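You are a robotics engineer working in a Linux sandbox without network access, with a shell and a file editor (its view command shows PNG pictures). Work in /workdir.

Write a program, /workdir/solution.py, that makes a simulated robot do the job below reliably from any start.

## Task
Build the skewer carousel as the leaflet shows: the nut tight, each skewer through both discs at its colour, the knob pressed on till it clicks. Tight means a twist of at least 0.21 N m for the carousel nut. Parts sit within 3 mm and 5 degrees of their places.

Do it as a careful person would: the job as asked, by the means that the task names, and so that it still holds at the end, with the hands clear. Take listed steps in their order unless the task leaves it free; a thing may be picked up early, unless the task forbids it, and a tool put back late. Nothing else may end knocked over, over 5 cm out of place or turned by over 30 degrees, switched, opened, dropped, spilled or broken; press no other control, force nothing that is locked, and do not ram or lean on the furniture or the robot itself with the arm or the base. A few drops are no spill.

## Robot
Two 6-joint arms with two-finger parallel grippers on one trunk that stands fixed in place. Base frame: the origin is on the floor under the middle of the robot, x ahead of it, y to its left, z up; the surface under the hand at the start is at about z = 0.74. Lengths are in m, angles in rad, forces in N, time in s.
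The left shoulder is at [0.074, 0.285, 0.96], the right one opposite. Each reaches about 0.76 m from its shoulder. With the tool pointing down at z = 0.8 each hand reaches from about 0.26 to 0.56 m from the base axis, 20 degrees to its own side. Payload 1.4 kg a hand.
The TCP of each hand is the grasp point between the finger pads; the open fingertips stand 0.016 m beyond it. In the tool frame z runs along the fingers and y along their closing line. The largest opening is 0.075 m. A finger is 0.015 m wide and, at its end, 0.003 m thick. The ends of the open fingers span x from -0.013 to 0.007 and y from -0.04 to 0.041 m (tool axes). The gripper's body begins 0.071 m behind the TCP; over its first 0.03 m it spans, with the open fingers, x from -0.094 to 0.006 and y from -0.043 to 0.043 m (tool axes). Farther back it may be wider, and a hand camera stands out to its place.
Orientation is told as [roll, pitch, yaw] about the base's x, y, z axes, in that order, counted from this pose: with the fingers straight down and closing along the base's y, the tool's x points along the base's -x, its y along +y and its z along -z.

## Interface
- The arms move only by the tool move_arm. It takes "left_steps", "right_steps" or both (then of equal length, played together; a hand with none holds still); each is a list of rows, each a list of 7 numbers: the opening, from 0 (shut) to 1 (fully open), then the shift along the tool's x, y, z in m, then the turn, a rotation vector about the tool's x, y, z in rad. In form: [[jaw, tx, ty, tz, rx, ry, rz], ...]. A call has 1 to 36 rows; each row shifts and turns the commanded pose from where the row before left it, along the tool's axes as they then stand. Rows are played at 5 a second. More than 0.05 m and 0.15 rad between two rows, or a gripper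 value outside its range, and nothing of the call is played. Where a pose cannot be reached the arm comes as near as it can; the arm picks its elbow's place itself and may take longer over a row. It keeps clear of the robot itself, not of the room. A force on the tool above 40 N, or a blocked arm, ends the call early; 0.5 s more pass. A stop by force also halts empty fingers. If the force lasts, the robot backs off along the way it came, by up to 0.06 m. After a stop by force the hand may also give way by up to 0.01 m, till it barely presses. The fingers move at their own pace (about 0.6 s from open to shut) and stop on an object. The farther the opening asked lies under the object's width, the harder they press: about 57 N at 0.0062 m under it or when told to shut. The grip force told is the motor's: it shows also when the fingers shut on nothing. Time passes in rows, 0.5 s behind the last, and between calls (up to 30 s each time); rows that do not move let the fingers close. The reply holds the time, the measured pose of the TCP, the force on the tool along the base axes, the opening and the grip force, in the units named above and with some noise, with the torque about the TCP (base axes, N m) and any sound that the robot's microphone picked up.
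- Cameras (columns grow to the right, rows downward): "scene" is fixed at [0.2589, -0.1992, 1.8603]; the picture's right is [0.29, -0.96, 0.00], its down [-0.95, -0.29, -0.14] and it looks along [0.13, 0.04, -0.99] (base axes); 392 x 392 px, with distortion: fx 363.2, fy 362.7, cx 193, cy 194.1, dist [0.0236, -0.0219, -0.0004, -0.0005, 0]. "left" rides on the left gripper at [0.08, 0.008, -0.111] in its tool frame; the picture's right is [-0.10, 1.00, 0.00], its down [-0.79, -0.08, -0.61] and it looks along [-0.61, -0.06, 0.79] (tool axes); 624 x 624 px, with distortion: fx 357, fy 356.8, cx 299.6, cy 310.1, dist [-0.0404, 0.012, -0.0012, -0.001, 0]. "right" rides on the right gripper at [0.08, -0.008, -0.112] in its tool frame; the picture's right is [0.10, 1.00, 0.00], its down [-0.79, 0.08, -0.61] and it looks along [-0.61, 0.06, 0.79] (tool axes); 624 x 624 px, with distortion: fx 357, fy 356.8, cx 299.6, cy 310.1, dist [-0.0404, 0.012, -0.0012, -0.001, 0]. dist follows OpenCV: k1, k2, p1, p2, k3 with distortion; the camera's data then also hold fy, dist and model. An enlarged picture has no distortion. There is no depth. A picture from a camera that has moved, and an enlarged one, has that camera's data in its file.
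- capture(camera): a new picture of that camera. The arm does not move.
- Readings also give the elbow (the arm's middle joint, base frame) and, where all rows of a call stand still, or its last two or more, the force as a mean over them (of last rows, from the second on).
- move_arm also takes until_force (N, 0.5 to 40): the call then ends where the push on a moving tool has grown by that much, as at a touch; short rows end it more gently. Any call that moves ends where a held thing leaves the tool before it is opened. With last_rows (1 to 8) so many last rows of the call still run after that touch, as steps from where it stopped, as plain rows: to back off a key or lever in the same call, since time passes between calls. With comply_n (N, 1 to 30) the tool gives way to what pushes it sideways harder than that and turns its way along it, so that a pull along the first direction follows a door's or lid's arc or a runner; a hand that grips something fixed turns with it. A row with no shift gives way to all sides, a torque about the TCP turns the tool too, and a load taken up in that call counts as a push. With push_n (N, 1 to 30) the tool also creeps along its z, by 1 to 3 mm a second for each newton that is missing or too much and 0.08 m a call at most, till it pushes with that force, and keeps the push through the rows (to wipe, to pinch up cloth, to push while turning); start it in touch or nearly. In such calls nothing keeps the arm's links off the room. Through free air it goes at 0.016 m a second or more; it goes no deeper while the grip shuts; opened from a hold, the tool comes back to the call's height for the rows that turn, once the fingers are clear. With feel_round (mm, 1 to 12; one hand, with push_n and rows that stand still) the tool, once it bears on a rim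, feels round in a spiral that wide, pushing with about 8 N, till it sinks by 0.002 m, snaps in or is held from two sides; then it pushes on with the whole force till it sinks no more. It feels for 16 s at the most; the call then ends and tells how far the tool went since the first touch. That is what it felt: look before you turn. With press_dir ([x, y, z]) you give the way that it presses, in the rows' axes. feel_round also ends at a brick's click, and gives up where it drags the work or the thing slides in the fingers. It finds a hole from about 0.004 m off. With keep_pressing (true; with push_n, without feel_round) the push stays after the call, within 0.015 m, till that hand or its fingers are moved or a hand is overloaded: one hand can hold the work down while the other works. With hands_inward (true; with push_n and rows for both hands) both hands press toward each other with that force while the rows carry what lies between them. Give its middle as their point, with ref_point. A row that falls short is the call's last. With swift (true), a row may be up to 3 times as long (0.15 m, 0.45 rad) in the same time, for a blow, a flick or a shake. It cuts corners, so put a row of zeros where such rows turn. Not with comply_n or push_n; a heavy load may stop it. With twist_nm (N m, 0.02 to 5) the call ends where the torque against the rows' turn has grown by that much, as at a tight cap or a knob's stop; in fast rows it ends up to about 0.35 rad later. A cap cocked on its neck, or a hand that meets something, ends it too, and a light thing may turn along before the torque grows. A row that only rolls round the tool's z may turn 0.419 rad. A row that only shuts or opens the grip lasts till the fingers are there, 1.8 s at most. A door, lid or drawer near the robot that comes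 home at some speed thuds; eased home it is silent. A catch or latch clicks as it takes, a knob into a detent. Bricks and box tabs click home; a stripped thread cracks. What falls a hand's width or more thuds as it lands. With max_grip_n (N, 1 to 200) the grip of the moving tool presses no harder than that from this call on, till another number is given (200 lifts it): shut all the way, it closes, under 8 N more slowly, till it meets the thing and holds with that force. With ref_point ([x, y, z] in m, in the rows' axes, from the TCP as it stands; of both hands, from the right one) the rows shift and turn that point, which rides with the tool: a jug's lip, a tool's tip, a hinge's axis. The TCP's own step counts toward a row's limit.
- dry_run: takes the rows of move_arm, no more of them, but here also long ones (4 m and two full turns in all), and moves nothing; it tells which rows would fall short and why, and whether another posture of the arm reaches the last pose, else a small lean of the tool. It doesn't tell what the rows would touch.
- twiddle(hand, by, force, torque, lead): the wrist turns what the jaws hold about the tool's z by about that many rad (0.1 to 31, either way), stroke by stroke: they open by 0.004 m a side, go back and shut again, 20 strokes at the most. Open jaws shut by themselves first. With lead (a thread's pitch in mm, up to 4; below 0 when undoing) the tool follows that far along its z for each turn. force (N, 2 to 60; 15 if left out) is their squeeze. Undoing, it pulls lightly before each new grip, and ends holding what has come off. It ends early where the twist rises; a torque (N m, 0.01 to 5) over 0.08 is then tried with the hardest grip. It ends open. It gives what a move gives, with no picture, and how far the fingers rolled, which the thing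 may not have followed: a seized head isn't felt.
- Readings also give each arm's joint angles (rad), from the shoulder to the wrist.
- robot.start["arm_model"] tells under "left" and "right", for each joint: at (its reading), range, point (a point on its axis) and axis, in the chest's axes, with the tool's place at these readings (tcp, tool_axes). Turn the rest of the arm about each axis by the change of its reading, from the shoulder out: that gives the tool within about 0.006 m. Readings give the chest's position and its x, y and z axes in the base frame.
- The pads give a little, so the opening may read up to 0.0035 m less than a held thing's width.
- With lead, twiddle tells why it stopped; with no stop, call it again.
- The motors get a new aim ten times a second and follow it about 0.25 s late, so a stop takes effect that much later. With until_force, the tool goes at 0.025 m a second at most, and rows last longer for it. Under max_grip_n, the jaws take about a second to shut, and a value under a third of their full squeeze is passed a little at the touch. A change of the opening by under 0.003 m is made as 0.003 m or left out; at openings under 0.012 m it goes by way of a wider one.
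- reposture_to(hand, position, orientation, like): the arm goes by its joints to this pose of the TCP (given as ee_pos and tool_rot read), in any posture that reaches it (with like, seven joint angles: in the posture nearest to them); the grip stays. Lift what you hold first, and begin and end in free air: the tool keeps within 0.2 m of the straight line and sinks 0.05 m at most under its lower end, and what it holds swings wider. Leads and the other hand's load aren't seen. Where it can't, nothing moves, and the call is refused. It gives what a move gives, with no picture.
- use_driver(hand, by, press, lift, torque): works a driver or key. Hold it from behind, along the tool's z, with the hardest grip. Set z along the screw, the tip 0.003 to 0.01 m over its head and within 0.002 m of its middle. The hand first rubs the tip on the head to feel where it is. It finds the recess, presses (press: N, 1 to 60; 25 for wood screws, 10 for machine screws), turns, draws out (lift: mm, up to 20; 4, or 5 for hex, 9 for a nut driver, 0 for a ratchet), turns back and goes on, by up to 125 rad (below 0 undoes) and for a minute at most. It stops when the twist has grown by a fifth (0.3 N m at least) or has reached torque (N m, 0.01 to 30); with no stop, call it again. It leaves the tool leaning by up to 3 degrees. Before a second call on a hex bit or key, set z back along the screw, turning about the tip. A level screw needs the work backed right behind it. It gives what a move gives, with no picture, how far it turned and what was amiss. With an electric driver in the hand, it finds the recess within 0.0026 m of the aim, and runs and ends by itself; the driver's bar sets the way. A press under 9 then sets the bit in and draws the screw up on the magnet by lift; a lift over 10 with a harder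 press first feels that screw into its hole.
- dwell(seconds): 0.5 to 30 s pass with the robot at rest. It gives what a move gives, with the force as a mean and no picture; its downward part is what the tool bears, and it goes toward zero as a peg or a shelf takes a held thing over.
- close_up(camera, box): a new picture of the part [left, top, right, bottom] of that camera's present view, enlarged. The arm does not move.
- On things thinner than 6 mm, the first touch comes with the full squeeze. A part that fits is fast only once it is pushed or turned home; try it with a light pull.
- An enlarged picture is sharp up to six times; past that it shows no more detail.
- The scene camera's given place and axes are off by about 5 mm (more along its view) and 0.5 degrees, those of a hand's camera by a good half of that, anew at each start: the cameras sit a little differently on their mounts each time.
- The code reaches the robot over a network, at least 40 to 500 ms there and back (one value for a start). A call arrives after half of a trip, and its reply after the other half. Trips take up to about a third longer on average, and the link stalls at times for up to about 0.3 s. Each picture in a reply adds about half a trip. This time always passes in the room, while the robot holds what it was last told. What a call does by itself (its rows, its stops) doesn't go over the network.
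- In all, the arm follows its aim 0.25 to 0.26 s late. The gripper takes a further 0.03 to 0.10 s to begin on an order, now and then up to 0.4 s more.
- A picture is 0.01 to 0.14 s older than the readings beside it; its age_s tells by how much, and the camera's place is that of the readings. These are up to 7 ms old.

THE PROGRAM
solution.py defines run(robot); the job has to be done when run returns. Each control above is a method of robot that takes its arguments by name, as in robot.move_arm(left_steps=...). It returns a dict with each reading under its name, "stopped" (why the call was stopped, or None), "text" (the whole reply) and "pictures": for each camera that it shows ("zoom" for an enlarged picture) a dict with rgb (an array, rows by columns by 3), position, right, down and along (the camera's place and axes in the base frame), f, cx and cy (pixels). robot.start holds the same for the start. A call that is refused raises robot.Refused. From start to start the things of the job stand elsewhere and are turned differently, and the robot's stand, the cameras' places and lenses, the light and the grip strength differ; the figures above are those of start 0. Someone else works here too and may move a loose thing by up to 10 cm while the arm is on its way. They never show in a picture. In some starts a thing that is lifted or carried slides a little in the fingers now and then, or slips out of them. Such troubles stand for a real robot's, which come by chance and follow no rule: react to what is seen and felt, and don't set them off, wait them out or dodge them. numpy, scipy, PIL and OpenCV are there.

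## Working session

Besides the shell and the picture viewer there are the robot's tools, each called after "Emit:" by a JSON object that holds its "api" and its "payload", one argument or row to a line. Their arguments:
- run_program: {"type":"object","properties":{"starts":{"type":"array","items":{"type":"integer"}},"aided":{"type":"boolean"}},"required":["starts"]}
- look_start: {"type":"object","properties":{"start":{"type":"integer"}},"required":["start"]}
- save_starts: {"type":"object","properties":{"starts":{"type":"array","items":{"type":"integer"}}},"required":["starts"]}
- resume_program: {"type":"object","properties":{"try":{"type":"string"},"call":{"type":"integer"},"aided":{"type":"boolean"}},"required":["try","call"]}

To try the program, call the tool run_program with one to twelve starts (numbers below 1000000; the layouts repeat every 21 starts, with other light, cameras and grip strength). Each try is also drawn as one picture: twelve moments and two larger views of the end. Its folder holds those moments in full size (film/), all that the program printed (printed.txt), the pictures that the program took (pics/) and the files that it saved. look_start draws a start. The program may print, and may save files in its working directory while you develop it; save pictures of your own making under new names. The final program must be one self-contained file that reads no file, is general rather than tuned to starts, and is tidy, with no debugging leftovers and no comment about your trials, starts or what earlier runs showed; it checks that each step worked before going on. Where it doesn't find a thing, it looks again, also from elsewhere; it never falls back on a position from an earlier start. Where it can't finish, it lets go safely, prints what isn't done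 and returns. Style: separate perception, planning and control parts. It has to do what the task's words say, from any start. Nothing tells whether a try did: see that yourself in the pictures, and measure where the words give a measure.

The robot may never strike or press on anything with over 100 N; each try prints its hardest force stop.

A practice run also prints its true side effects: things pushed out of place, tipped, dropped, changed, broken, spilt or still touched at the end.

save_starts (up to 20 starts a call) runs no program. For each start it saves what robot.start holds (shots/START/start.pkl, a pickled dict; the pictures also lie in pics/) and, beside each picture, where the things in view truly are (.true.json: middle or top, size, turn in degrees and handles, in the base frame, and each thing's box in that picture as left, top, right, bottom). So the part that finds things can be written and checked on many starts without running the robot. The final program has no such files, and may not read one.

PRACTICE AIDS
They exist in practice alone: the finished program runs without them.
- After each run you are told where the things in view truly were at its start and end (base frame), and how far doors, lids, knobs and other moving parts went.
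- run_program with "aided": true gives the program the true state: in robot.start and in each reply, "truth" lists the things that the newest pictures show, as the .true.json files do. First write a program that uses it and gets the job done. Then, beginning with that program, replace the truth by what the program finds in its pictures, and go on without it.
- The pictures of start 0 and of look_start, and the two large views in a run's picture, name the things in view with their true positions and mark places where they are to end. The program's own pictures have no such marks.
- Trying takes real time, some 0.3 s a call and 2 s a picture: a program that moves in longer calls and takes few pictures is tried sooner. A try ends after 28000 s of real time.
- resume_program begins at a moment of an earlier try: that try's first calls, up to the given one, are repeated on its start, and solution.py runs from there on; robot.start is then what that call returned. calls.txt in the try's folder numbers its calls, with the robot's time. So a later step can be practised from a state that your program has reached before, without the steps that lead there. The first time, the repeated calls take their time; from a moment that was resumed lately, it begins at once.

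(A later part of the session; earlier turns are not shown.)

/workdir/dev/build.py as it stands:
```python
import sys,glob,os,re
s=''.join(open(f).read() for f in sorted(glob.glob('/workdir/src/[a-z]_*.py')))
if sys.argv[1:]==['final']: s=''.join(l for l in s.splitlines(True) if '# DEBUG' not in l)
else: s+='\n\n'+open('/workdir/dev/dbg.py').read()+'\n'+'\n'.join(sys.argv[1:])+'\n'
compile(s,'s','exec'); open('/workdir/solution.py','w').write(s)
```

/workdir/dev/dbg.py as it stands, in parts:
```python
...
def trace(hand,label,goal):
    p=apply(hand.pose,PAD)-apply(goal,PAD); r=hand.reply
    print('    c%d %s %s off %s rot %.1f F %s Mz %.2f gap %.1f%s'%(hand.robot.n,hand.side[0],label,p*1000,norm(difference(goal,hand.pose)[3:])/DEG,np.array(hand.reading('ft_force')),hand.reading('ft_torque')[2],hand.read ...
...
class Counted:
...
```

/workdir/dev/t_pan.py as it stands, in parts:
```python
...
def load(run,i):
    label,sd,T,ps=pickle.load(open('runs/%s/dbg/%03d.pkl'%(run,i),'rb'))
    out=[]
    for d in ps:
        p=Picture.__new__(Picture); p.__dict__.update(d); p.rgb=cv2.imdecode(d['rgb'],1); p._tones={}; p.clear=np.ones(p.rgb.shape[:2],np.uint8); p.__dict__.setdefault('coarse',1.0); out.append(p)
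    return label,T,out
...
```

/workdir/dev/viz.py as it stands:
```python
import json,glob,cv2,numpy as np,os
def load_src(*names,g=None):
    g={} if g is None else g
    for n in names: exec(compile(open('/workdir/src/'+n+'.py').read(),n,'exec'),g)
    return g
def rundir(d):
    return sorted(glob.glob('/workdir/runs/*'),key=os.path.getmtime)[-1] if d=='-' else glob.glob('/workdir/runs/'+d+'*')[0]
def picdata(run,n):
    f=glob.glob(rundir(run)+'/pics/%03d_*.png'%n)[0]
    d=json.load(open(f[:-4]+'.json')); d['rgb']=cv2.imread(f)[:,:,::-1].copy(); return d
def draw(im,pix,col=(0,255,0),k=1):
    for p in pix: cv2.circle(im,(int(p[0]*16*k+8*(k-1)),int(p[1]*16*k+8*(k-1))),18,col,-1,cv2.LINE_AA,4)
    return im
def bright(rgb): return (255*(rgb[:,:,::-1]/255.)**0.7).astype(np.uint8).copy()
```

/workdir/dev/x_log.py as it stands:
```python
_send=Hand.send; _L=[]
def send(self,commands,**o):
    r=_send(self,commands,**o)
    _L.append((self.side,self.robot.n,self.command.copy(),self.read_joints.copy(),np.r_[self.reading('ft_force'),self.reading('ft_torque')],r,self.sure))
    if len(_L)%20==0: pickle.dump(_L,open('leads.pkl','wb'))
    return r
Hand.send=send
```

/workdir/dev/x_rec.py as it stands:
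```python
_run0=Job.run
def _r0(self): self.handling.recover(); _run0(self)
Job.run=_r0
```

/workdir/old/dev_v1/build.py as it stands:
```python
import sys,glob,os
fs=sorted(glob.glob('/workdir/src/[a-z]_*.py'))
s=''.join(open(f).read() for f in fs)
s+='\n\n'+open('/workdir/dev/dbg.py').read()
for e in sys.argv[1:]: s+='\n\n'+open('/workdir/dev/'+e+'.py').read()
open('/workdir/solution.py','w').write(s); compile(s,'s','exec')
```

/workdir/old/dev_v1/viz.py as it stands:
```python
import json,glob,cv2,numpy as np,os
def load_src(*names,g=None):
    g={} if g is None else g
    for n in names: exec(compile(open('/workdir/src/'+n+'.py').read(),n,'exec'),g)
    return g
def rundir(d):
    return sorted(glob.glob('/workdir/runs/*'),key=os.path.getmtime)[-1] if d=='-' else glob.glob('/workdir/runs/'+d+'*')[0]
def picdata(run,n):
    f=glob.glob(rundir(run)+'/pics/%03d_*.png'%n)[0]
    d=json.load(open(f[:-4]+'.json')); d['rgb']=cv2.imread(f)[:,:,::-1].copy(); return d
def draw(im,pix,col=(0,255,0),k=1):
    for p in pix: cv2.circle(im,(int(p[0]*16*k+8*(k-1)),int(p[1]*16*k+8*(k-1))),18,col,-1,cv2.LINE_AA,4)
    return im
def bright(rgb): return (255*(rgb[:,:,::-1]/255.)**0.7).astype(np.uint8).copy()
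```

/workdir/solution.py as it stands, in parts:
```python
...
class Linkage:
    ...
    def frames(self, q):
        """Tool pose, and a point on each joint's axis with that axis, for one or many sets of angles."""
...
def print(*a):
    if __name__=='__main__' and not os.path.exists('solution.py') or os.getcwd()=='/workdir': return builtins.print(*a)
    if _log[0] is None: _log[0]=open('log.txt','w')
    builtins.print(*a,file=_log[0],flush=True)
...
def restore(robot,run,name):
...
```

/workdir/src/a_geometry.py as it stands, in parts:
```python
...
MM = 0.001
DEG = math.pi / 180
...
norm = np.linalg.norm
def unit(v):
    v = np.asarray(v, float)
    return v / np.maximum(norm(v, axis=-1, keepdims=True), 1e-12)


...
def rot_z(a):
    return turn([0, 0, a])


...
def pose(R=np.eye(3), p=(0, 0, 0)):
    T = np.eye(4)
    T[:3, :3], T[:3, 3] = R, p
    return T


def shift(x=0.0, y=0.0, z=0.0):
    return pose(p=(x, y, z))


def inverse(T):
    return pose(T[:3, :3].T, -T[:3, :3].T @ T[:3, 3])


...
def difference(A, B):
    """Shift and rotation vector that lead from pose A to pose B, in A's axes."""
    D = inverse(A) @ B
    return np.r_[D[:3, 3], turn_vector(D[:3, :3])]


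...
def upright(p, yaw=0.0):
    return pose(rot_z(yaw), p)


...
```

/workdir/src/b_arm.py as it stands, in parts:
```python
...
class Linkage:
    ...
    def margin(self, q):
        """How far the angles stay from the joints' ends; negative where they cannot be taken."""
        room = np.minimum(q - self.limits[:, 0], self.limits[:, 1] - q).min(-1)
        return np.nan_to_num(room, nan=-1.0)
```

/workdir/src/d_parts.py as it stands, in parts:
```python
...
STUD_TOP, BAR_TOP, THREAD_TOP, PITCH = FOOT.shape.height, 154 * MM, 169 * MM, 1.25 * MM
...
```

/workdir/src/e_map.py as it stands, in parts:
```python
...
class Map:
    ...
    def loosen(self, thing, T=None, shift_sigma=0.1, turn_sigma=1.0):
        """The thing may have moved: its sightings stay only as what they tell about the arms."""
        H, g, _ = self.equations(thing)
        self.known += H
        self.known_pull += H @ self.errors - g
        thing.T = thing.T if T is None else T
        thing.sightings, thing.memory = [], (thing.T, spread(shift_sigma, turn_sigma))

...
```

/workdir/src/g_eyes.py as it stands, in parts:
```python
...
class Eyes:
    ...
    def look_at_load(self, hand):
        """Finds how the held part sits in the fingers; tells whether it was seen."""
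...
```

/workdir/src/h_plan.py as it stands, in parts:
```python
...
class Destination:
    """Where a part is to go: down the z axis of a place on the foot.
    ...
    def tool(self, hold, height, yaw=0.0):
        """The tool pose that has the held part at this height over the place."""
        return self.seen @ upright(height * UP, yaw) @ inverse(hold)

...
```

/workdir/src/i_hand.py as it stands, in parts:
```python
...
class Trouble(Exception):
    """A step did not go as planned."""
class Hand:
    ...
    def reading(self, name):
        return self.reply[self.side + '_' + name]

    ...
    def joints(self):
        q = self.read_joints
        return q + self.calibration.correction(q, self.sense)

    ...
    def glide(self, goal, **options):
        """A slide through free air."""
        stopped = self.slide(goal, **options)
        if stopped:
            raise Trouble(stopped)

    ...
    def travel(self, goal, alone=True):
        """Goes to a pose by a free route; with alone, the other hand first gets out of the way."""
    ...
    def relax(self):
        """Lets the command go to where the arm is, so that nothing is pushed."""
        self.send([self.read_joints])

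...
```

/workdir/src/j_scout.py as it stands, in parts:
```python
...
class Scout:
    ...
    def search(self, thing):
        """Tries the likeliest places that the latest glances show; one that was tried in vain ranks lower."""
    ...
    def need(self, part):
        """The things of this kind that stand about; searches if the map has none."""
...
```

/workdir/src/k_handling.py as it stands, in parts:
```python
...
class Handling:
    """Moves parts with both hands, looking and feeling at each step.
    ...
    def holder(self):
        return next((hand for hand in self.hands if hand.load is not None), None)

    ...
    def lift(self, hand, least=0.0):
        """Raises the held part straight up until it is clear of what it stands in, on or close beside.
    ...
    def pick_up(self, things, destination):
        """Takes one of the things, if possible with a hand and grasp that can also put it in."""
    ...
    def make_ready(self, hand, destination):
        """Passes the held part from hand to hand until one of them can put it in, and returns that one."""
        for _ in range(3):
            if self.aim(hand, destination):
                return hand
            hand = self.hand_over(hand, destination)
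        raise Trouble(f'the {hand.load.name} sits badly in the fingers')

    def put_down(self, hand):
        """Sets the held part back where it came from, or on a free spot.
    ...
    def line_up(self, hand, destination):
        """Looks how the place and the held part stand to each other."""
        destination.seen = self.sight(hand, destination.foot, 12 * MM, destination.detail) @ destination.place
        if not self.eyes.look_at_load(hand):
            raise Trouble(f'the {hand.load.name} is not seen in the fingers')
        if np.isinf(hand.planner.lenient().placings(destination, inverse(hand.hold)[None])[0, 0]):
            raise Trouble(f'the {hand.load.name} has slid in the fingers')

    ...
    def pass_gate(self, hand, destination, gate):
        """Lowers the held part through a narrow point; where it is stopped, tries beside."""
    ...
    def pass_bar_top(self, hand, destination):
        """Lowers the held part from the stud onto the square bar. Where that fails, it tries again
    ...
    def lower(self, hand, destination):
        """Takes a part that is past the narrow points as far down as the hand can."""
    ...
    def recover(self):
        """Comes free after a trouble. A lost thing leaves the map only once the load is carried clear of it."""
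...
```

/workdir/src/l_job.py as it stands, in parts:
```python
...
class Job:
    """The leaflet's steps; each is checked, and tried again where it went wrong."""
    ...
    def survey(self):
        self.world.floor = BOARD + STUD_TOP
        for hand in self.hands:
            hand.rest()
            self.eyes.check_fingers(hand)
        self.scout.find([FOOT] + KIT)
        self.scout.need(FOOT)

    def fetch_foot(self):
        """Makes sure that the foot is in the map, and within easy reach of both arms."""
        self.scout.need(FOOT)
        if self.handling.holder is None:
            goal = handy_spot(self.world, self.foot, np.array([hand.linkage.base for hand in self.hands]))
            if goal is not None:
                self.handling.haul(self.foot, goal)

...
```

```bash
cd /workdir; python3 dev/build.py "$(cat dev/x_log.py)" "$(cat dev/x_rec.py)" "RESUME=('068_start35','fail2')" STOP_AT=6 MAX_FAILS=6; python3 - <<'E'
from solution import *
L=pickle.load(open('runs/069_start35/leads.pkl','rb')); job=restore(None,'068_start35','fail2'); print(job.done,len(L))
for h in job.hands:
    R=[r for r in L if r[0]==h.side and not r[5] and r[6]]
    lead=np.array([r[2]-r[3] for r in R]); tau=[]
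    for r in R:
        T,P,A=h.linkage.frames(r[3]); tau.append(np.cross(A,T[:3,3]-P)@r[4][:3]+A@r[4][3:])
    tau=np.array(tau); print(h.side,len(R))
    for j in range(6):
        a,b=np.polyfit(lead[:,j],tau[:,j],1); print('  j',j,'K %.1f off %.2f corr %.2f  lead sd %.4f mean %.4f tau sd %.2f'%(-a,b,np.corrcoef(lead[:,j],tau[:,j])[0,1],lead[:,j].std(),lead[:,j].mean(),tau[:,j].std()))
E
```

```text
4 120
left 85
  j 0 K 21.1 off 0.08 corr -0.25  lead sd 0.0027 mean 0.0016 tau sd 0.23
  j 1 K -15.3 off 0.11 corr 0.15  lead sd 0.0041 mean -0.0012 tau sd 0.41
  j 2 K 33.9 off 0.12 corr -0.18  lead sd 0.0052 mean -0.0008 tau sd 0.98
  j 3 K -9.0 off 0.09 corr 0.07  lead sd 0.0051 mean 0.0014 tau sd 0.69
  j 4 K -6.8 off 0.01 corr 0.33  lead sd 0.0049 mean 0.0008 tau sd 0.10
  j 5 K 11.0 off -0.02 corr -0.63  lead sd 0.0053 mean -0.0005 tau sd 0.09
right 31
  j 0 K -4.3 off 0.01 corr 0.07  lead sd 0.0028 mean -0.0010 tau sd 0.18
  j 1 K -16.5 off -0.09 corr 0.18  lead sd 0.0031 mean 0.0040 tau sd 0.29
  j 2 K 16.1 off -0.26 corr -0.11  lead sd 0.0054 mean -0.0134 tau sd 0.82
  j 3 K 7.1 off 0.08 corr -0.06  lead sd 0.0050 mean 0.0096 tau sd 0.60
  j 4 K 0.6 off 0.03 corr -0.02  lead sd 0.0036 mean 0.0030 tau sd 0.10
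  j 5 K 7.3 off -0.02 corr -0.56  lead sd 0.0052 mean -0.0003 tau sd 0.07
```

Emit:
{"api": "resume_program", "payload": {
  "try": "068_start35",
  "call": 362,
  "aided": true
}}

```text
start 35: the program ran to its end; ended at 836 s after 103 calls; force stops 0; side effects: none; picture: runs/070_start35/film.png
truly, at the start (base frame, m): carousel foot middle [0.502, 0.141, 0.835], turned 7.0 degrees; drip pan middle [0.389, -0.091, 0.758], turned -85.0 degrees; short spacer middle [0.296, 0.502, 0.753], turned 77.0 degrees; silver skewer disc middle [0.555, 0.363, 0.758], turned -162.0 degrees; long spacer middle [0.592, 0.495, 0.778], turned -105.0 degrees; black skewer disc middle [0.382, 0.354, 0.758], turned -90.0 degrees; brass collar middle [0.367, 0.542, 0.754], turned 33.0 degrees; red skewer middle [0.339, -0.243, 0.809], turned -85.0 degrees; green skewer middle [0.411, -0.237, 0.809], turned -85.0 degrees; red skewer middle [0.375, -0.24, 0.809], turned -85.0 degrees; green skewer middle [0.518, -0.227, 0.809], turned -85.0 degrees; red skewer middle [0.446, -0.233, 0.809], turned -85.0 degrees; green skewer middle [0.554, -0.224, 0.809], turned -85.0 degrees; red skewer middle [0.482, -0.23, 0.809], turned -85.0 degrees; green skewer middle [0.59, -0.22, 0.809], turned -85.0 degrees; carousel nut middle [0.572, -0.057, 0.755], turned 1.0 degrees
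truly, at the end (base frame, m): carousel foot middle [0.371, 0.111, 0.835], turned 5.0 degrees; drip pan middle [0.371, 0.112, 0.762], turned -85.0 degrees; silver skewer disc middle [0.371, 0.112, 0.798], turned -175.0 degrees; long spacer middle [0.371, 0.112, 0.838], turned -85.0 degrees; black skewer disc middle [0.371, 0.111, 0.878], turned -175.0 degrees; brass collar middle [0.367, 0.542, 0.754], turned 33.0 degrees; red skewer middle [0.339, -0.243, 0.809], turned -85.0 degrees; green skewer middle [0.411, -0.237, 0.809], turned -85.0 degrees; red skewer middle [0.375, -0.24, 0.809], turned -85.0 degrees; green skewer middle [0.518, -0.227, 0.809], turned -85.0 degrees; red skewer middle [0.447, -0.233, 0.809], turned -85.0 degrees; green skewer middle [0.554, -0.224, 0.809], turned -85.0 degrees; red skewer middle [0.482, -0.23, 0.809], turned -85.0 degrees; green skewer middle [0.59, -0.22, 0.809], turned -85.0 degrees; carousel nut middle [0.572, -0.057, 0.755], turned 1.0 degrees; lifting knob middle [0.515, -0.095, 0.76], turned 48.0 degrees
steps done 6 fails 0 calls 465 real 111 cpu 13 MB 358
```

```bash
cd /workdir; grep -av "wriggle\|travel off\|sink off" runs/070_start35/log.txt | cut -c1-150 | head -34; python3 - <<'E'
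from solution import *
np.set_printoptions(precision=3)
L=pickle.load(open('runs/070_start35/leads.pkl','rb'))+pickle.load(open('runs/069_start35/leads.pkl','rb')); job=restore(None,'068_start35','fail2')
h=job.hands[0]
R=[r for r in L if r[0]==h.side]
def tq(r):
    T,P,A=h.linkage.frames(r[3]); return np.cross(A,T[:3,3]-P)@r[4][:3]+A@r[4][3:]
for r in R[12:45]: print(r[1],(r[2]-r[3])*1000,tq(r),r[4][:3],'S' if r[5] else '')
E
```

```text
  [1 c376 l] first long spacer 0.82 tilt 90.3 err [-12.7   3.8  -0.3] yaw 6.9 true tilt 90
   pairs long spacer 90 0.82 0.79 | long spacer 89 0.69 0.79
   believe low -0 hue 1.00 apart 0.6 0.2
  [2 c378 l] found long spacer 0.84 tilt 90.3 err [-12.7   3.8  -0.3] yaw 43.7 true tilt 90
  [3 c378 l] found long spacer 0.81 tilt 90.4 err [-12.9   3.2  -0.1] yaw 43.9 true tilt 90
pick long spacer left HANDOVER  cost 0.3 lean 85 at [392.6 218.6 753.9] tilt 90
  [4 c380 l] look long spacer 0.77 tilt 90.7 err [-14.1   3.6   0.5] yaw 44.1 true tilt 90 change [-0.8  0.4 -1.3] [0.2 0.2 0.3]
  [5 c382 l] look long spacer 0.79 tilt 90.6 err [-13.1   4.2   0. ] yaw 44.3 true tilt 90 change [ 0.4  0.6 -0.4] [0.  0.2 0.4]
    c387 l shut off [ 0.2  0.8 -1. ] rot 0.0 F [ 2.8 -1.5 -0.2] Mz 0.05 gap 27.0
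  [6 c389 l] load long spacer 0.79 tilt 90.5 err [-12.9   4.2   0.9] yaw 44.0 true tilt 90 change [-0.7 -0.6 -0.1] [-0.5  0.4  0.1]
  [7 c391 l] load long spacer 0.80 tilt 87.8 err [-9.8  2.4  0.2] yaw -17.9 true tilt 92 change [ 0. -0.  0.] [ 0.  -0.1  0.1]
  [8 c394 r] look long spacer 0.78 tilt 87.3 err [-10.3   1.7   7.6] yaw -16.7 true tilt 93 change [-6.  -2.5 -0.4] [ 0.2 -0.5  1.3]
  [9 c396 r] look long spacer 0.73 tilt 87.3 err [-9.7  1.3  6.6] yaw -16.8 true tilt 93 change [ 1.  -0.1  0.4] [0.2 0.1 0. ]
    c401 r shut off [ 0.3  0.8 -0.6] rot 0.1 F [-0.3 -1.3  1.5] Mz 0.01 gap 26.7
  [10 c406 r] load long spacer 0.81 tilt 87.3 err [-10.    1.5   5.7] yaw -16.9 true tilt 93 change [-1.   0.9  0.6] [-0.1 -0.  -0.1]
  [11 c409 r] look foot 0.66 tilt 0.5 err [-12.3   2.6   3.3] yaw -0.1 true tilt 0 change [-0.7  0.6  3.3] [0.4 0.1 0.8]
  [12 c410 r] load long spacer 0.79 tilt 0.6 err [-10.7   1.9   1.1] yaw 0.1 true tilt 1 change [-0.  -0.2  0. ] [0.1 0.1 0.1]
    c413 r gate off [-0.4 -0.1 -0.6] rot 0.3 F [2.7 3.2 0.7] Mz 0.07 gap 26.7
    c418 r gate off [-0.3  0.1 -0.7] rot 0.1 F [-2.  -1.7  0.4] Mz -0.03 gap 26.7
release at 69.0 planned 68.0 seat 68.0
  [13 c427 r] look foot 0.69 tilt 0.2 err [-12.3   3.5   1.1] yaw -0.2 true tilt 0 change [-0.5  1.4  1. ] [ 0.  -0.   0.5]
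  [14 c428 r] rider long spacer 0.69 tilt 0.2 err [-12.3   2.    0.9] yaw 0.2 true tilt 0 change [-0.1  0.   0.2] [ 0.1 -0.1  0.6]
DONE 5 put the long spacer on call 428 t=783 real 74
pick black disc left direct  cost 0.6 lean 40 at [370.2 358.8 748.2] tilt 1
  [15 c433 l] look black disc 0.85 tilt 0.7 err [-11.1   4.1   0.4] yaw -0.2 true tilt 0 change [ 0.7 -0.5  0.2] [ 0.2 -0.1  0.2]
  [16 c435 l] look black disc 0.85 tilt 0.7 err [-11.4   4.5   0.4] yaw -0.2 true tilt 0 change [0.2 0.  0.3] [ 0.1 -0.1  0.1]
    c438 l shut off [ 1.1  1.2 -0.4] rot 0.5 F [-0.4 -0.4  3.3] Mz 0.02 gap 30.9
  [17 c440 l] load black disc 0.86 tilt 1.4 err [-10.6   4.1   1.1] yaw -0.2 true tilt 1 change [ 0.6 -0.   0.1] [-0.1  0.2 -0.3]
  [18 c443 l] look foot 0.71 tilt 0.4 err [-10.6   2.6   0.2] yaw 0.3 true tilt 0 change [ 1.4 -0.7  0.2] [-0.2  0.1  0.8]
  [19 c444 l] load black disc 0.80 tilt 1.5 err [-9.9  2.8  0.4] yaw -0.9 true tilt 1 change [ 0.  -0.1 -0.1] [ 0.   0.  -0.1]
    c449 l gate off [-0.2 -0.4 -0.8] rot 0.2 F [ 2.4 -0.8 -1.7] Mz -0.03 gap 30.9
    c456 l gate off [ 0.4 -0.2  0.4] rot 0.2 F [ 2.  -0.1 -1.7] Mz 0.01 gap 30.8
release at 128.1 planned 128.0 seat 128.0
  [20 c464 l] look foot 0.69 tilt 0.2 err [-11.4   3.   -0.1] yaw -0.3 true tilt 0 change [ 0.   0.4 -0.1] [ 0.1  0.  -0.1]
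384 [ 2.147  4.194 -0.482 -5.615  2.775 -0.106] [-0.469 -0.028  0.079  0.115 -0.232  0.07 ] [-0.6 -1.1  0.3] 
385 [ 0.367  2.565  0.214 -2.106  4.521  1.635] [-0.168  0.238  1.299  1.162 -0.1    0.044] [-4.5  0.7  1.7] 
386 [-0.962  0.934 -0.917  0.653  5.759  3.085] [ 0.008 -0.261 -0.5   -0.321 -0.009  0.005] [ 1.5 -0.4  0. ] 
387 [-1.137  1.374 -0.956  0.289  3.752  3.263] [-0.25  -0.503 -1.025 -0.712 -0.094  0.077] [ 2.8 -1.5 -0.2] 
388 [-0.263 -5.135 -0.097  5.66   3.82   2.388] [-0.055  0.938  0.708  0.134 -0.04  -0.009] [-1.1  0.2 -2. ] 
390 [ -0.734  -2.182  -0.421 -11.522 -14.048  11.756] [ 0.917  0.279 -0.46  -0.413  0.402 -0.015] [3.1 0.4 0.3] 
402 [-1.356  3.128 -6.999 10.899 -1.604 -3.248] [ 0.114  0.92   0.329 -0.118  0.363 -0.006] [ 1.8 -1.1 -1.7] 
403 [-1.28   2.268 -6.549 10.299 -0.993 -4.254] [-0.313  0.208  0.298  0.126 -0.032  0.003] [-0.6 -0.5 -0.7] 
404 [ 0.729 -0.574 -4.096  5.968 -7.637 -6.936] [-0.924  0.308  1.077  0.55   0.097 -0.114] [-3.4 -1.  -2.7] 
405 [ 4.045 -3.405  2.832  2.463  3.333 -5.009] [ 0.006 -0.129 -0.692 -0.473 -0.047  0.02 ] [0.5 1.9 1.3] 
432 [-3.327  0.447  8.024 -6.485  7.541  2.952] [ 0.277 -0.072 -0.252 -0.095  0.132 -0.042] [0.6 1.  0.2] 
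434 [-0.25  -1.254  8.116 -2.935  5.124  4.587] [ 0.239 -0.51  -0.364 -0.124  0.162 -0.074] [-0.3  0.8  2.1] 
436 [-1.183  1.959  6.699 -4.276  5.375  6.884] [-0.332 -0.345 -0.229 -0.07  -0.156  0.047] [-0.1 -1.1  1.5] 
437 [-2.654 -1.761  9.109 -2.161  4.796  8.502] [-0.015 -0.58  -0.396 -0.185  0.033 -0.026] [-0.1  0.   2.2] 
438 [-1.512 -4.014  8.71   3.076 -0.855  3.317] [-0.085 -0.942 -0.592 -0.343  0.046  0.024] [-0.4 -0.4  3.3] 
439 [-2.57  -6.278  3.213 -7.558  0.403  4.146] [-0.122  1.2    0.807  0.319 -0.155  0.044] [ 0.9 -0.3 -4.7] 
441 [ -3.743  -5.715   7.578 -21.756 -12.414  -1.938] [ 0.029  0.385 -0.136 -0.293  0.044  0.013] [ 1.8 -1.1 -0.9] 
445 [ -7.109  -4.039   7.39  -20.497  -7.671   4.911] [ 0.223 -0.027 -0.176 -0.123  0.132 -0.026] [0.7 0.2 0.1] 
446 [ -5.943  -7.57    8.191 -18.339  -1.925  10.897] [0.    1.099 2.104 1.112 0.088 0.079] [-3.   1.8 -3.3] 
447 [ -5.375  -6.848   4.755 -13.551  -1.158   5.782] [ 0.122  0.674  0.545  0.063  0.105 -0.047] [ 0.8  0.  -2.1] 
448 [-8.298 -5.806  0.656 -7.492  1.982  5.381] [ 0.167  0.384 -0.065 -0.267  0.137 -0.085] [ 1.8 -0.5 -1.2] 
449 [-8.676 -4.862 -3.197 -2.038  4.618  4.262] [ 0.178  0.599 -0.011 -0.302  0.164 -0.091] [ 2.4 -0.8 -1.7] 
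167 [-432.516   99.088  196.381 -489.773   17.502   16.044] [ 0.031  0.113  0.139  0.085 -0.01   0.017] [-0.1  0.1 -0.2] 
168 [-434.07   -63.851  400.688 -506.585  -41.868   67.655] [-0.089  0.7    1.801  1.311 -0.079  0.022] [-4.7 -1.1 -3. ] 
169 [-435.17   -61.655  397.251 -506.407  -41.391   66.918] [-0.173 -0.281 -0.682 -0.501 -0.099  0.046] [ 1.8 -0.1  1.1] 
170 [-426.854 -148.551  510.138 -530.075  -42.173   65.186] [ 0.148  0.956  1.715  1.171  0.006 -0.032] [-3.9 -0.2 -3.9] 
172 [-0.44   2.125  0.633  3.179 -2.621 -4.184] [-0.469  0.652  1.554  1.046 -0.128  0.114] [-4.3 -0.3 -1.4] 
174 [-4.317  0.378 -5.958  4.842  9.848  7.757] [ 0.221 -0.32  -1.097 -0.739  0.077 -0.06 ] [ 3.2 -0.1  0.5] 
176 [-0.902 -2.944  3.117  3.561  4.13   5.682] [-0.008  0.765  1.684  1.121 -0.011 -0.137] [-4.1  1.5 -1.6] 
178 [-0.386  3.012 -3.967  6.955 -3.1   -0.442] [-0.213 -0.261 -0.864 -0.551 -0.154  0.127] [ 2.4 -0.9  1.7] 
180 [-3.356 -2.227  4.107 -7.137  8.177  2.996] [-0.081  0.651  1.353  0.956 -0.07  -0.074] [-3.   0.  -2.9] 
182 [ -1.676   4.338 -10.756  14.039   4.153   2.946] [ 0.195  0.355  1.092  0.902  0.057 -0.159] [-2.   2.8 -2.3] 
184 [  2.361 -10.475  10.142   0.065  -3.902  -9.283] [-0.261 -0.197 -1.279 -1.097 -0.205  0.21 ] [ 2.3 -4.1  1.7] 
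```

```bash
cd /workdir; python3 - <<'E'
import re,glob,collections,numpy as np
np.set_printoptions(precision=1,suppress=True)
S=collections.defaultdict(list)
for f in sorted(glob.glob('runs/06[3-8]*/log.txt')):
    part=None; cur=[]; foot=None; h0=None
    for l in open(f,errors='ignore'):
        m=re.search(r'\] (?:load|slid) ([a-z ]+) [01]\.',l)
        if m: part=m[1]
        m=re.search(r'haul \w+ \[.*?\] \[\s*(\S+)\s+(\S+)\s*\]',l)
        if m: foot=np.array([float(m[1]),float(m[2])])/1000
        m=re.search(r' (\w) wriggle \d+ off \[(.*?)\].* F \[(.*?)\]',l)
        if m: cur.append(np.array(m[2].split()+m[3].split(),float)); side=m[1]; continue
        if cur and foot is not None:
            c=np.mean(cur,0); u=foot-[0.074,0.285 if side=='l' else -0.285]; u/=np.linalg.norm(u); v=np.array([-u[1],u[0]])
            S[part,len(cur)>=20].append([c[:2]@u,c[:2]@v,c[2],c[3:5]@u,c[3:5]@v,c[5]])
        cur=[]
        if l.startswith('BLOCKED'): h0=float(l.split()[-1])
for k,v in sorted(S.items()): print(k,len(v),'mean off(rad,tan,z) F(rad,tan,z)',np.mean(v,0),'sd',np.std(v,0))
E
```

```text
('black disc', False) 6 mean off(rad,tan,z) F(rad,tan,z) [ 0.1 -0.4  1.9 -4.6 -0.2  5.9] sd [0.2 0.6 0.4 1.7 0.7 2.3]
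('brass collar', False) 7 mean off(rad,tan,z) F(rad,tan,z) [-0.   0.2  1.6 -4.3  0.7  6.5] sd [0.2 0.4 0.7 2.2 1.  4.2]
('brass collar', True) 4 mean off(rad,tan,z) F(rad,tan,z) [ 0.9 -0.5  2.7 -7.7  0.   5.7] sd [0.4 0.4 0.4 1.8 0.1 1.1]
('drip pan', False) 52 mean off(rad,tan,z) F(rad,tan,z) [ 0.3 -0.3  1.8 -4.4  0.4  5. ] sd [0.9 0.5 1.3 3.2 0.8 2.9]
('drip pan', True) 1 mean off(rad,tan,z) F(rad,tan,z) [  0.3   0.4   2.1 -13.9  -1.4  11.8] sd [0. 0. 0. 0. 0. 0.]
('long spacer', False) 11 mean off(rad,tan,z) F(rad,tan,z) [-0.  -0.1  1.9 -2.1  1.5  4.7] sd [0.7 0.8 0.9 2.3 2.4 3.1]
('long spacer', True) 5 mean off(rad,tan,z) F(rad,tan,z) [-0.4  0.7  2.6 -3.5  3.2  3. ] sd [0.8 0.5 0.3 0.7 1.6 1.5]
('short spacer', False) 14 mean off(rad,tan,z) F(rad,tan,z) [ 0.1 -0.1  1.7 -3.7 -0.4  6. ] sd [0.6 0.5 1.2 3.6 0.9 2.7]
('short spacer', True) 9 mean off(rad,tan,z) F(rad,tan,z) [ 1.2 -0.3  3.1 -4.5 -0.2  4.7] sd [1.6 1.1 0.3 3.3 1.  4.7]
('silver disc', False) 26 mean off(rad,tan,z) F(rad,tan,z) [ 0.3 -0.   1.5 -4.   0.3  6. ] sd [0.9 0.6 1.  3.8 2.6 4.5]
('silver disc', True) 9 mean off(rad,tan,z) F(rad,tan,z) [-0.3  1.   2.5 -5.8 -1.4  5.4] sd [1.3 0.9 0.4 2.6 0.6 2.8]
```

```bash
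cd /workdir; cp -r src src_bak_070; cat > dev/exp_bar4.py <<'E'
SL=[0.0]; _F=[]
def _out(hand): return unit((hand.pose[:3,3]-hand.linkage.base)*[1,1,0])
def wriggle(self, hand, destination):
    height = destination.height(hand.pose @ hand.hold); out=_out(hand)
    poses = [pose(p=-4*MM*SL[0]*out) @ destination.tool(hand.hold, height - 4 * MM, k * 1.5 * DEG) for k in range(-8, 9)]
    path = hand.linkage.joints(np.array(poses))
    commands, allowed = hand.commands(path), np.flatnonzero(hand.linkage.margin(path) > 0)
    k, way = 8, 1 if hand.reading('ft_torque')[2] > 0 else -1
    for _ in range(24):
        if k + way not in allowed or way * hand.reading('ft_torque')[2] < -0.25:
            way = -way
        k += way * (k + way in allowed)
        stopped = hand.send([commands[k]])
        if stopped: raise Trouble(stopped)
        trace(hand, 'wriggle %d' % k, destination.tool(hand.hold, height - 4 * MM)); f=np.array(hand.reading('ft_force')); _F.append((f@out,f[2]))
        if destination.height(hand.pose @ hand.hold) < height - 2.5 * MM:
            break
    destination.seen = destination.seen @ pose(rot_z(difference(destination.seen, hand.pose @ hand.hold)[5]))
Handling.wriggle=wriggle
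def pull(h,hand,d,slant):
    start=hand.pose; out=_out(hand); top=BAR_TOP+8*MM-d.height(start@hand.hold); binds=0
    for z in np.arange(4*MM,top+4*MM,4*MM):
        goal=shift(z=z)@start; hand.glide(goal); trace(hand,'lift',goal)
        for k in range(4):
            lag=goal[2,3]-hand.pose[2,3]
            if lag<2.5*MM: break
            binds+=1; hand.glide(pose(p=slant*4*MM*out*(1+0.3*k))@goal); trace(hand,'lift slant %.1f'%slant,goal)
        else:
            if goal[2,3]-hand.pose[2,3]>2.5*MM: return binds,False
    return binds,True
def experiment(job):
    h=job.handling; job.survey(); job.fetch_foot(); rng=np.random.default_rng(int(job.foot.T[0,3]*1e6)); k0=rng.integers(3)
    for trial in range(TRIALS):
        if trial%len(SLANTS)==0: a=rng.uniform(0,6.28); m=rng.uniform(1,3)*MM; e=(m*math.cos(a),m*math.sin(a),0); y=rng.choice([-1,1])*rng.uniform(3,8)*DEG
        part=PARTS[trial*len(PARTS)//TRIALS]; SL[0]=SLANTS[(trial+k0)%len(SLANTS)]; _F.clear()
        d=Destination(part,job.foot); r='?'; n=job.robot.n; h1=None
        try:
            job.fetch_foot()
            if h.holder is not None and h.holder.load is not part: h.put_down(h.holder)
            hand=h.holder
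            if hand is None: hand=h.pick_up(job.scout.need(part),d); hand=h.make_ready(hand,d); h0=hand.hold
            hand.travel(d.foot.T @ shift(z=d.hover) @ inverse(hand.hold)); h.line_up(hand,d)
            h.pass_gate(hand,d,d.gates[0]); d.seen=d.seen@upright(e,y); h1=hand.hold; n=job.robot.n
            h.pass_bar_top(hand,d); r='ok %d'%(job.robot.n-n); n=job.robot.n
            d.deep=max(d.deep,0.13); hand.planner.release_height=lambda d,hold: d.deep
            h.lower(hand,d); r+=' lowered %d'%(job.robot.n-n)
        except Trouble as t:
            r+=' T:'+str(t)[:40]
            if h1 is None:
                print('RESULT',trial,r); h.recover(); continue
        job.world.loosen(job.foot,None,2*MM,1.5*DEG)
        h.eyes.look_at_load(hand); s1=norm(difference(h1,hand.hold)[3:])/DEG; h1=hand.hold; pulls=[]
        for k in range(6):
            hand.relax(); slant=(0,0.7,1.0,0.5,-0.3,1.3)[k]; b,ok=pull(h,hand,d,slant); pulls.append('%.1f:%d%s'%(slant,b,'+' if ok else '-'))
            if ok: break
        h.eyes.look_at_load(hand)
        print('RESULT',trial,part.name,'slant',SL[0],r,'swing %.1f'%s1,'F',np.mean(_F,0) if _F else '-','| pulls',*pulls,'swing %.1f'%(norm(difference(h1,hand.hold)[3:])/DEG),'| e',np.array(e)*1000,'%.1f'%(y/DEG))
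        if not ok: return
        h.lift(hand)
        if norm(difference(h0,hand.hold)[3:])>5*DEG: h.put_down(hand)
def run(robot):
    job=Job(Counted(robot))
    try: experiment(job)
    except Exception: print(traceback.format_exc())
E
python3 dev/build.py "$(cat dev/exp_bar4.py)" TRIALS=18 "PARTS=[PAN,SILVER_DISC]" "SLANTS=[0,0.5,0.9]"
```

```text
(no output)
```

Emit:
{"api": "run_program", "payload": {
  "starts": [44,2107,1034,23,37],
  "aided": true
}}

```text
start 44: the program ran to its end; ended at 1647 s after 1117 calls; force stops 0; side effects: carousel foot is still touched; carousel lower is still touched; picture: runs/071_start44/film.png
truly, at the start (base frame, m): carousel foot middle [0.505, 0.136, 0.835], turned 6.0 degrees; drip pan middle [0.399, -0.089, 0.758], turned -90.0 degrees; short spacer middle [0.379, 0.47, 0.756], turned 173.0 degrees; silver skewer disc middle [0.525, 0.34, 0.758], turned -91.0 degrees; long spacer middle [0.6, 0.441, 0.778], turned -131.0 degrees; black skewer disc middle [0.359, 0.342, 0.758], turned -91.0 degrees; brass collar middle [0.348, 0.536, 0.752], turned 47.0 degrees; red skewer middle [0.337, -0.237, 0.809], turned -90.0 degrees; green skewer middle [0.409, -0.236, 0.809], turned -90.0 degrees; red skewer middle [0.373, -0.236, 0.809], turned -90.0 degrees; green skewer middle [0.517, -0.236, 0.809], turned -90.0 degrees; red skewer middle [0.445, -0.236, 0.809], turned -90.0 degrees; green skewer middle [0.553, -0.236, 0.809], turned -90.0 degrees; red skewer middle [0.481, -0.236, 0.809], turned -90.0 degrees; green skewer middle [0.589, -0.235, 0.809], turned -90.0 degrees; carousel nut middle [0.591, -0.054, 0.755], turned 143.0 degrees
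truly, at the end (base frame, m): carousel foot middle [0.196, 0.176, 0.818], turned -5.0 degrees; drip pan middle [0.398, -0.089, 0.758], turned -96.0 degrees; short spacer middle [0.38, 0.475, 0.756], turned 172.0 degrees; silver skewer disc middle [0.214, 0.158, 0.815], turned -154.0 degrees; long spacer middle [0.601, 0.442, 0.778], turned -132.0 degrees; black skewer disc middle [0.359, 0.347, 0.758], turned -92.0 degrees; brass collar middle [0.351, 0.543, 0.752], turned 47.0 degrees; red skewer middle [0.337, -0.237, 0.809], turned -90.0 degrees; green skewer middle [0.409, -0.236, 0.809], turned -90.0 degrees; red skewer middle [0.373, -0.236, 0.809], turned -90.0 degrees; green skewer middle [0.517, -0.236, 0.809], turned -90.0 degrees; red skewer middle [0.445, -0.236, 0.809], turned -90.0 degrees; green skewer middle [0.553, -0.236, 0.809], turned -90.0 degrees; red skewer middle [0.481, -0.236, 0.809], turned -90.0 degrees; green skewer middle [0.589, -0.235, 0.809], turned -90.0 degrees; carousel nut middle [0.591, -0.054, 0.755], turned 143.0 degrees

start 2107: the program ran to its end; ended at 1568 s after 1024 calls; force stops 0; side effects: carousel lower is still touched; picture: runs/071_start2107/film.png
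truly, at the start (base frame, m): carousel foot middle [0.529, 0.033, 0.835], turned 177.0 degrees; drip pan middle [0.379, -0.23, 0.758], turned 176.0 degrees; short spacer middle [0.387, 0.381, 0.756], turned 154.0 degrees; silver skewer disc middle [0.538, 0.248, 0.758], turned -90.0 degrees; long spacer middle [0.608, 0.383, 0.778], turned -157.0 degrees; black skewer disc middle [0.372, 0.248, 0.758], turned -90.0 degrees; brass collar middle [0.346, 0.447, 0.751], turned -115.0 degrees; red skewer middle [0.348, -0.343, 0.809], turned -95.0 degrees; green skewer middle [0.419, -0.35, 0.809], turned -95.0 degrees; red skewer middle [0.384, -0.347, 0.809], turned -95.0 degrees; green skewer middle [0.527, -0.36, 0.809], turned -95.0 degrees; red skewer middle [0.455, -0.353, 0.809], turned -95.0 degrees; green skewer middle [0.563, -0.364, 0.809], turned -95.0 degrees; red skewer middle [0.491, -0.357, 0.809], turned -95.0 degrees; green skewer middle [0.599, -0.367, 0.809], turned -95.0 degrees; carousel nut middle [0.555, -0.151, 0.755], turned -13.0 degrees
truly, at the end (base frame, m): carousel foot middle [0.38, 0.033, 0.835], turned -179.0 degrees; drip pan middle [0.377, -0.229, 0.758], turned 178.0 degrees; short spacer middle [0.387, 0.381, 0.756], turned 154.0 degrees; silver skewer disc middle [0.38, 0.035, 0.952], turned -179.0 degrees; long spacer middle [0.608, 0.383, 0.778], turned -157.0 degrees; black skewer disc middle [0.372, 0.248, 0.758], turned -90.0 degrees; brass collar middle [0.346, 0.447, 0.751], turned -115.0 degrees; red skewer middle [0.348, -0.343, 0.809], turned -95.0 degrees; green skewer middle [0.419, -0.35, 0.809], turned -95.0 degrees; red skewer middle [0.384, -0.347, 0.809], turned -95.0 degrees; green skewer middle [0.527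, -0.36, 0.809], turned -95.0 degrees; red skewer middle [0.455, -0.353, 0.809], turned -95.0 degrees; green skewer middle [0.563, -0.364, 0.809], turned -95.0 degrees; red skewer middle [0.491, -0.357, 0.809], turned -95.0 degrees; green skewer middle [0.599, -0.367, 0.809], turned -95.0 degrees; carousel nut middle [0.555, -0.151, 0.755], turned -13.0 degrees

start 1034: the program ran to its end; ended at 912 s after 631 calls; force stops 0; side effects: carousel pan is still touched; picture: runs/071_start1034/film.png
truly, at the start (base frame, m): carousel foot middle [0.472, 0.022, 0.835], turned -89.0 degrees; drip pan middle [0.384, -0.214, 0.758], turned -6.0 degrees; short spacer middle [0.305, 0.438, 0.748], turned 68.0 degrees; silver skewer disc middle [0.544, 0.242, 0.758], turned -99.0 degrees; long spacer middle [0.602, 0.36, 0.778], turned 53.0 degrees; black skewer disc middle [0.38, 0.267, 0.758], turned -99.0 degrees; brass collar middle [0.407, 0.379, 0.755], turned 97.0 degrees; red skewer middle [0.345, -0.354, 0.809], turned -89.0 degrees; green skewer middle [0.417, -0.352, 0.809], turned -89.0 degrees; red skewer middle [0.381, -0.353, 0.809], turned -89.0 degrees; green skewer middle [0.524, -0.35, 0.809], turned -89.0 degrees; red skewer middle [0.452, -0.351, 0.809], turned -89.0 degrees; green skewer middle [0.56, -0.349, 0.809], turned -89.0 degrees; red skewer middle [0.488, -0.351, 0.809], turned -89.0 degrees; green skewer middle [0.596, -0.348, 0.809], turned -89.0 degrees; carousel nut middle [0.614, -0.137, 0.755], turned 27.0 degrees
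truly, at the end (base frame, m): carousel foot middle [0.373, 0.004, 0.835], turned -93.0 degrees; drip pan middle [0.383, 0.003, 0.933], turned -6.0 degrees; short spacer middle [0.305, 0.438, 0.748], turned 68.0 degrees; silver skewer disc middle [0.544, 0.242, 0.758], turned -99.0 degrees; long spacer middle [0.602, 0.36, 0.778], turned 53.0 degrees; black skewer disc middle [0.38, 0.267, 0.758], turned -99.0 degrees; brass collar middle [0.407, 0.379, 0.755], turned 97.0 degrees; red skewer middle [0.345, -0.354, 0.809], turned -89.0 degrees; green skewer middle [0.417, -0.352, 0.809], turned -89.0 degrees; red skewer middle [0.381, -0.353, 0.809], turned -89.0 degrees; green skewer middle [0.524, -0.35, 0.809], turned -89.0 degrees; red skewer middle [0.453, -0.351, 0.809], turned -89.0 degrees; green skewer middle [0.56, -0.349, 0.809], turned -89.0 degrees; red skewer middle [0.489, -0.351, 0.809], turned -89.0 degrees; green skewer middle [0.596, -0.348, 0.809], turned -89.0 degrees; carousel nut middle [0.614, -0.137, 0.755], turned 27.0 degrees

start 23: the program ran to its end; ended at 1213 s after 777 calls; force stops 0; side effects: carousel pan is still touched; carousel pan does not stay where it was left; picture: runs/071_start23/film.png
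truly, at the start (base frame, m): carousel foot middle [0.505, 0.136, 0.835], turned 6.0 degrees; drip pan middle [0.399, -0.089, 0.758], turned -90.0 degrees; short spacer middle [0.379, 0.47, 0.756], turned 173.0 degrees; silver skewer disc middle [0.525, 0.34, 0.758], turned -91.0 degrees; long spacer middle [0.6, 0.441, 0.778], turned -131.0 degrees; black skewer disc middle [0.359, 0.342, 0.758], turned -91.0 degrees; brass collar middle [0.348, 0.536, 0.752], turned 47.0 degrees; red skewer middle [0.337, -0.237, 0.809], turned -90.0 degrees; green skewer middle [0.409, -0.236, 0.809], turned -90.0 degrees; red skewer middle [0.373, -0.236, 0.809], turned -90.0 degrees; green skewer middle [0.517, -0.236, 0.809], turned -90.0 degrees; red skewer middle [0.445, -0.236, 0.809], turned -90.0 degrees; green skewer middle [0.553, -0.236, 0.809], turned -90.0 degrees; red skewer middle [0.481, -0.236, 0.809], turned -90.0 degrees; green skewer middle [0.589, -0.235, 0.809], turned -90.0 degrees; carousel nut middle [0.591, -0.054, 0.755], turned 143.0 degrees
truly, at the end (base frame, m): carousel foot middle [0.317, 0.129, 0.841], turned 3.0 degrees; drip pan middle [0.321, 0.127, 0.887], turned -87.0 degrees; short spacer middle [0.379, 0.47, 0.756], turned 173.0 degrees; silver skewer disc middle [0.525, 0.34, 0.758], turned -91.0 degrees; long spacer middle [0.6, 0.441, 0.778], turned -131.0 degrees; black skewer disc middle [0.359, 0.342, 0.758], turned -91.0 degrees; brass collar middle [0.348, 0.536, 0.752], turned 47.0 degrees; red skewer middle [0.337, -0.237, 0.809], turned -90.0 degrees; green skewer middle [0.409, -0.236, 0.809], turned -90.0 degrees; red skewer middle [0.373, -0.236, 0.809], turned -90.0 degrees; green skewer middle [0.517, -0.236, 0.809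], turned -90.0 degrees; red skewer middle [0.445, -0.236, 0.809], turned -90.0 degrees; green skewer middle [0.553, -0.236, 0.809], turned -90.0 degrees; red skewer middle [0.481, -0.236, 0.809], turned -90.0 degrees; green skewer middle [0.589, -0.235, 0.809], turned -90.0 degrees; carousel nut middle [0.591, -0.054, 0.755], turned 143.0 degrees

start 37: the program ran to its end; ended at 1471 s after 1159 calls; force stops 0; side effects: carousel lower is still touched; picture: runs/071_start37/film.png
truly, at the start (base frame, m): carousel foot middle [0.489, 0.046, 0.835], turned -92.0 degrees; drip pan middle [0.39, -0.205, 0.758], turned 7.0 degrees; short spacer middle [0.364, 0.427, 0.756], turned 3.0 degrees; silver skewer disc middle [0.57, 0.261, 0.758], turned -91.0 degrees; long spacer middle [0.602, 0.378, 0.778], turned -67.0 degrees; black skewer disc middle [0.404, 0.264, 0.758], turned -91.0 degrees; brass collar middle [0.525, 0.453, 0.753], turned -3.0 degrees; red skewer middle [0.387, -0.344, 0.809], turned -87.0 degrees; green skewer middle [0.459, -0.34, 0.809], turned -87.0 degrees; red skewer middle [0.423, -0.342, 0.809], turned -87.0 degrees; green skewer middle [0.567, -0.334, 0.809], turned -87.0 degrees; red skewer middle [0.495, -0.338, 0.809], turned -87.0 degrees; green skewer middle [0.603, -0.332, 0.809], turned -87.0 degrees; red skewer middle [0.531, -0.336, 0.809], turned -87.0 degrees; green skewer middle [0.639, -0.33, 0.809], turned -87.0 degrees; carousel nut middle [0.693, -0.114, 0.747], turned 98.0 degrees
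truly, at the end (base frame, m): carousel foot middle [0.376, 0.011, 0.835], turned -92.0 degrees; drip pan middle [0.391, -0.203, 0.758], turned -4.0 degrees; short spacer middle [0.364, 0.427, 0.756], turned 3.0 degrees; silver skewer disc middle [0.375, 0.012, 0.955], turned -93.0 degrees; long spacer middle [0.602, 0.378, 0.778], turned -67.0 degrees; black skewer disc middle [0.404, 0.264, 0.758], turned -91.0 degrees; brass collar middle [0.525, 0.453, 0.753], turned -3.0 degrees; red skewer middle [0.387, -0.344, 0.809], turned -87.0 degrees; green skewer middle [0.459, -0.34, 0.809], turned -87.0 degrees; red skewer middle [0.423, -0.342, 0.809], turned -87.0 degrees; green skewer middle [0.567, -0.334, 0.809], turned -87.0 degrees; red skewer middle [0.495, -0.338, 0.809], turned -87.0 degrees; green skewer middle [0.603, -0.332, 0.809], turned -87.0 degrees; red skewer middle [0.531, -0.336, 0.809], turned -87.0 degrees; green skewer middle [0.639, -0.33, 0.809], turned -87.0 degrees; carousel nut middle [0.693, -0.114, 0.747], turned 98.0 degrees
```

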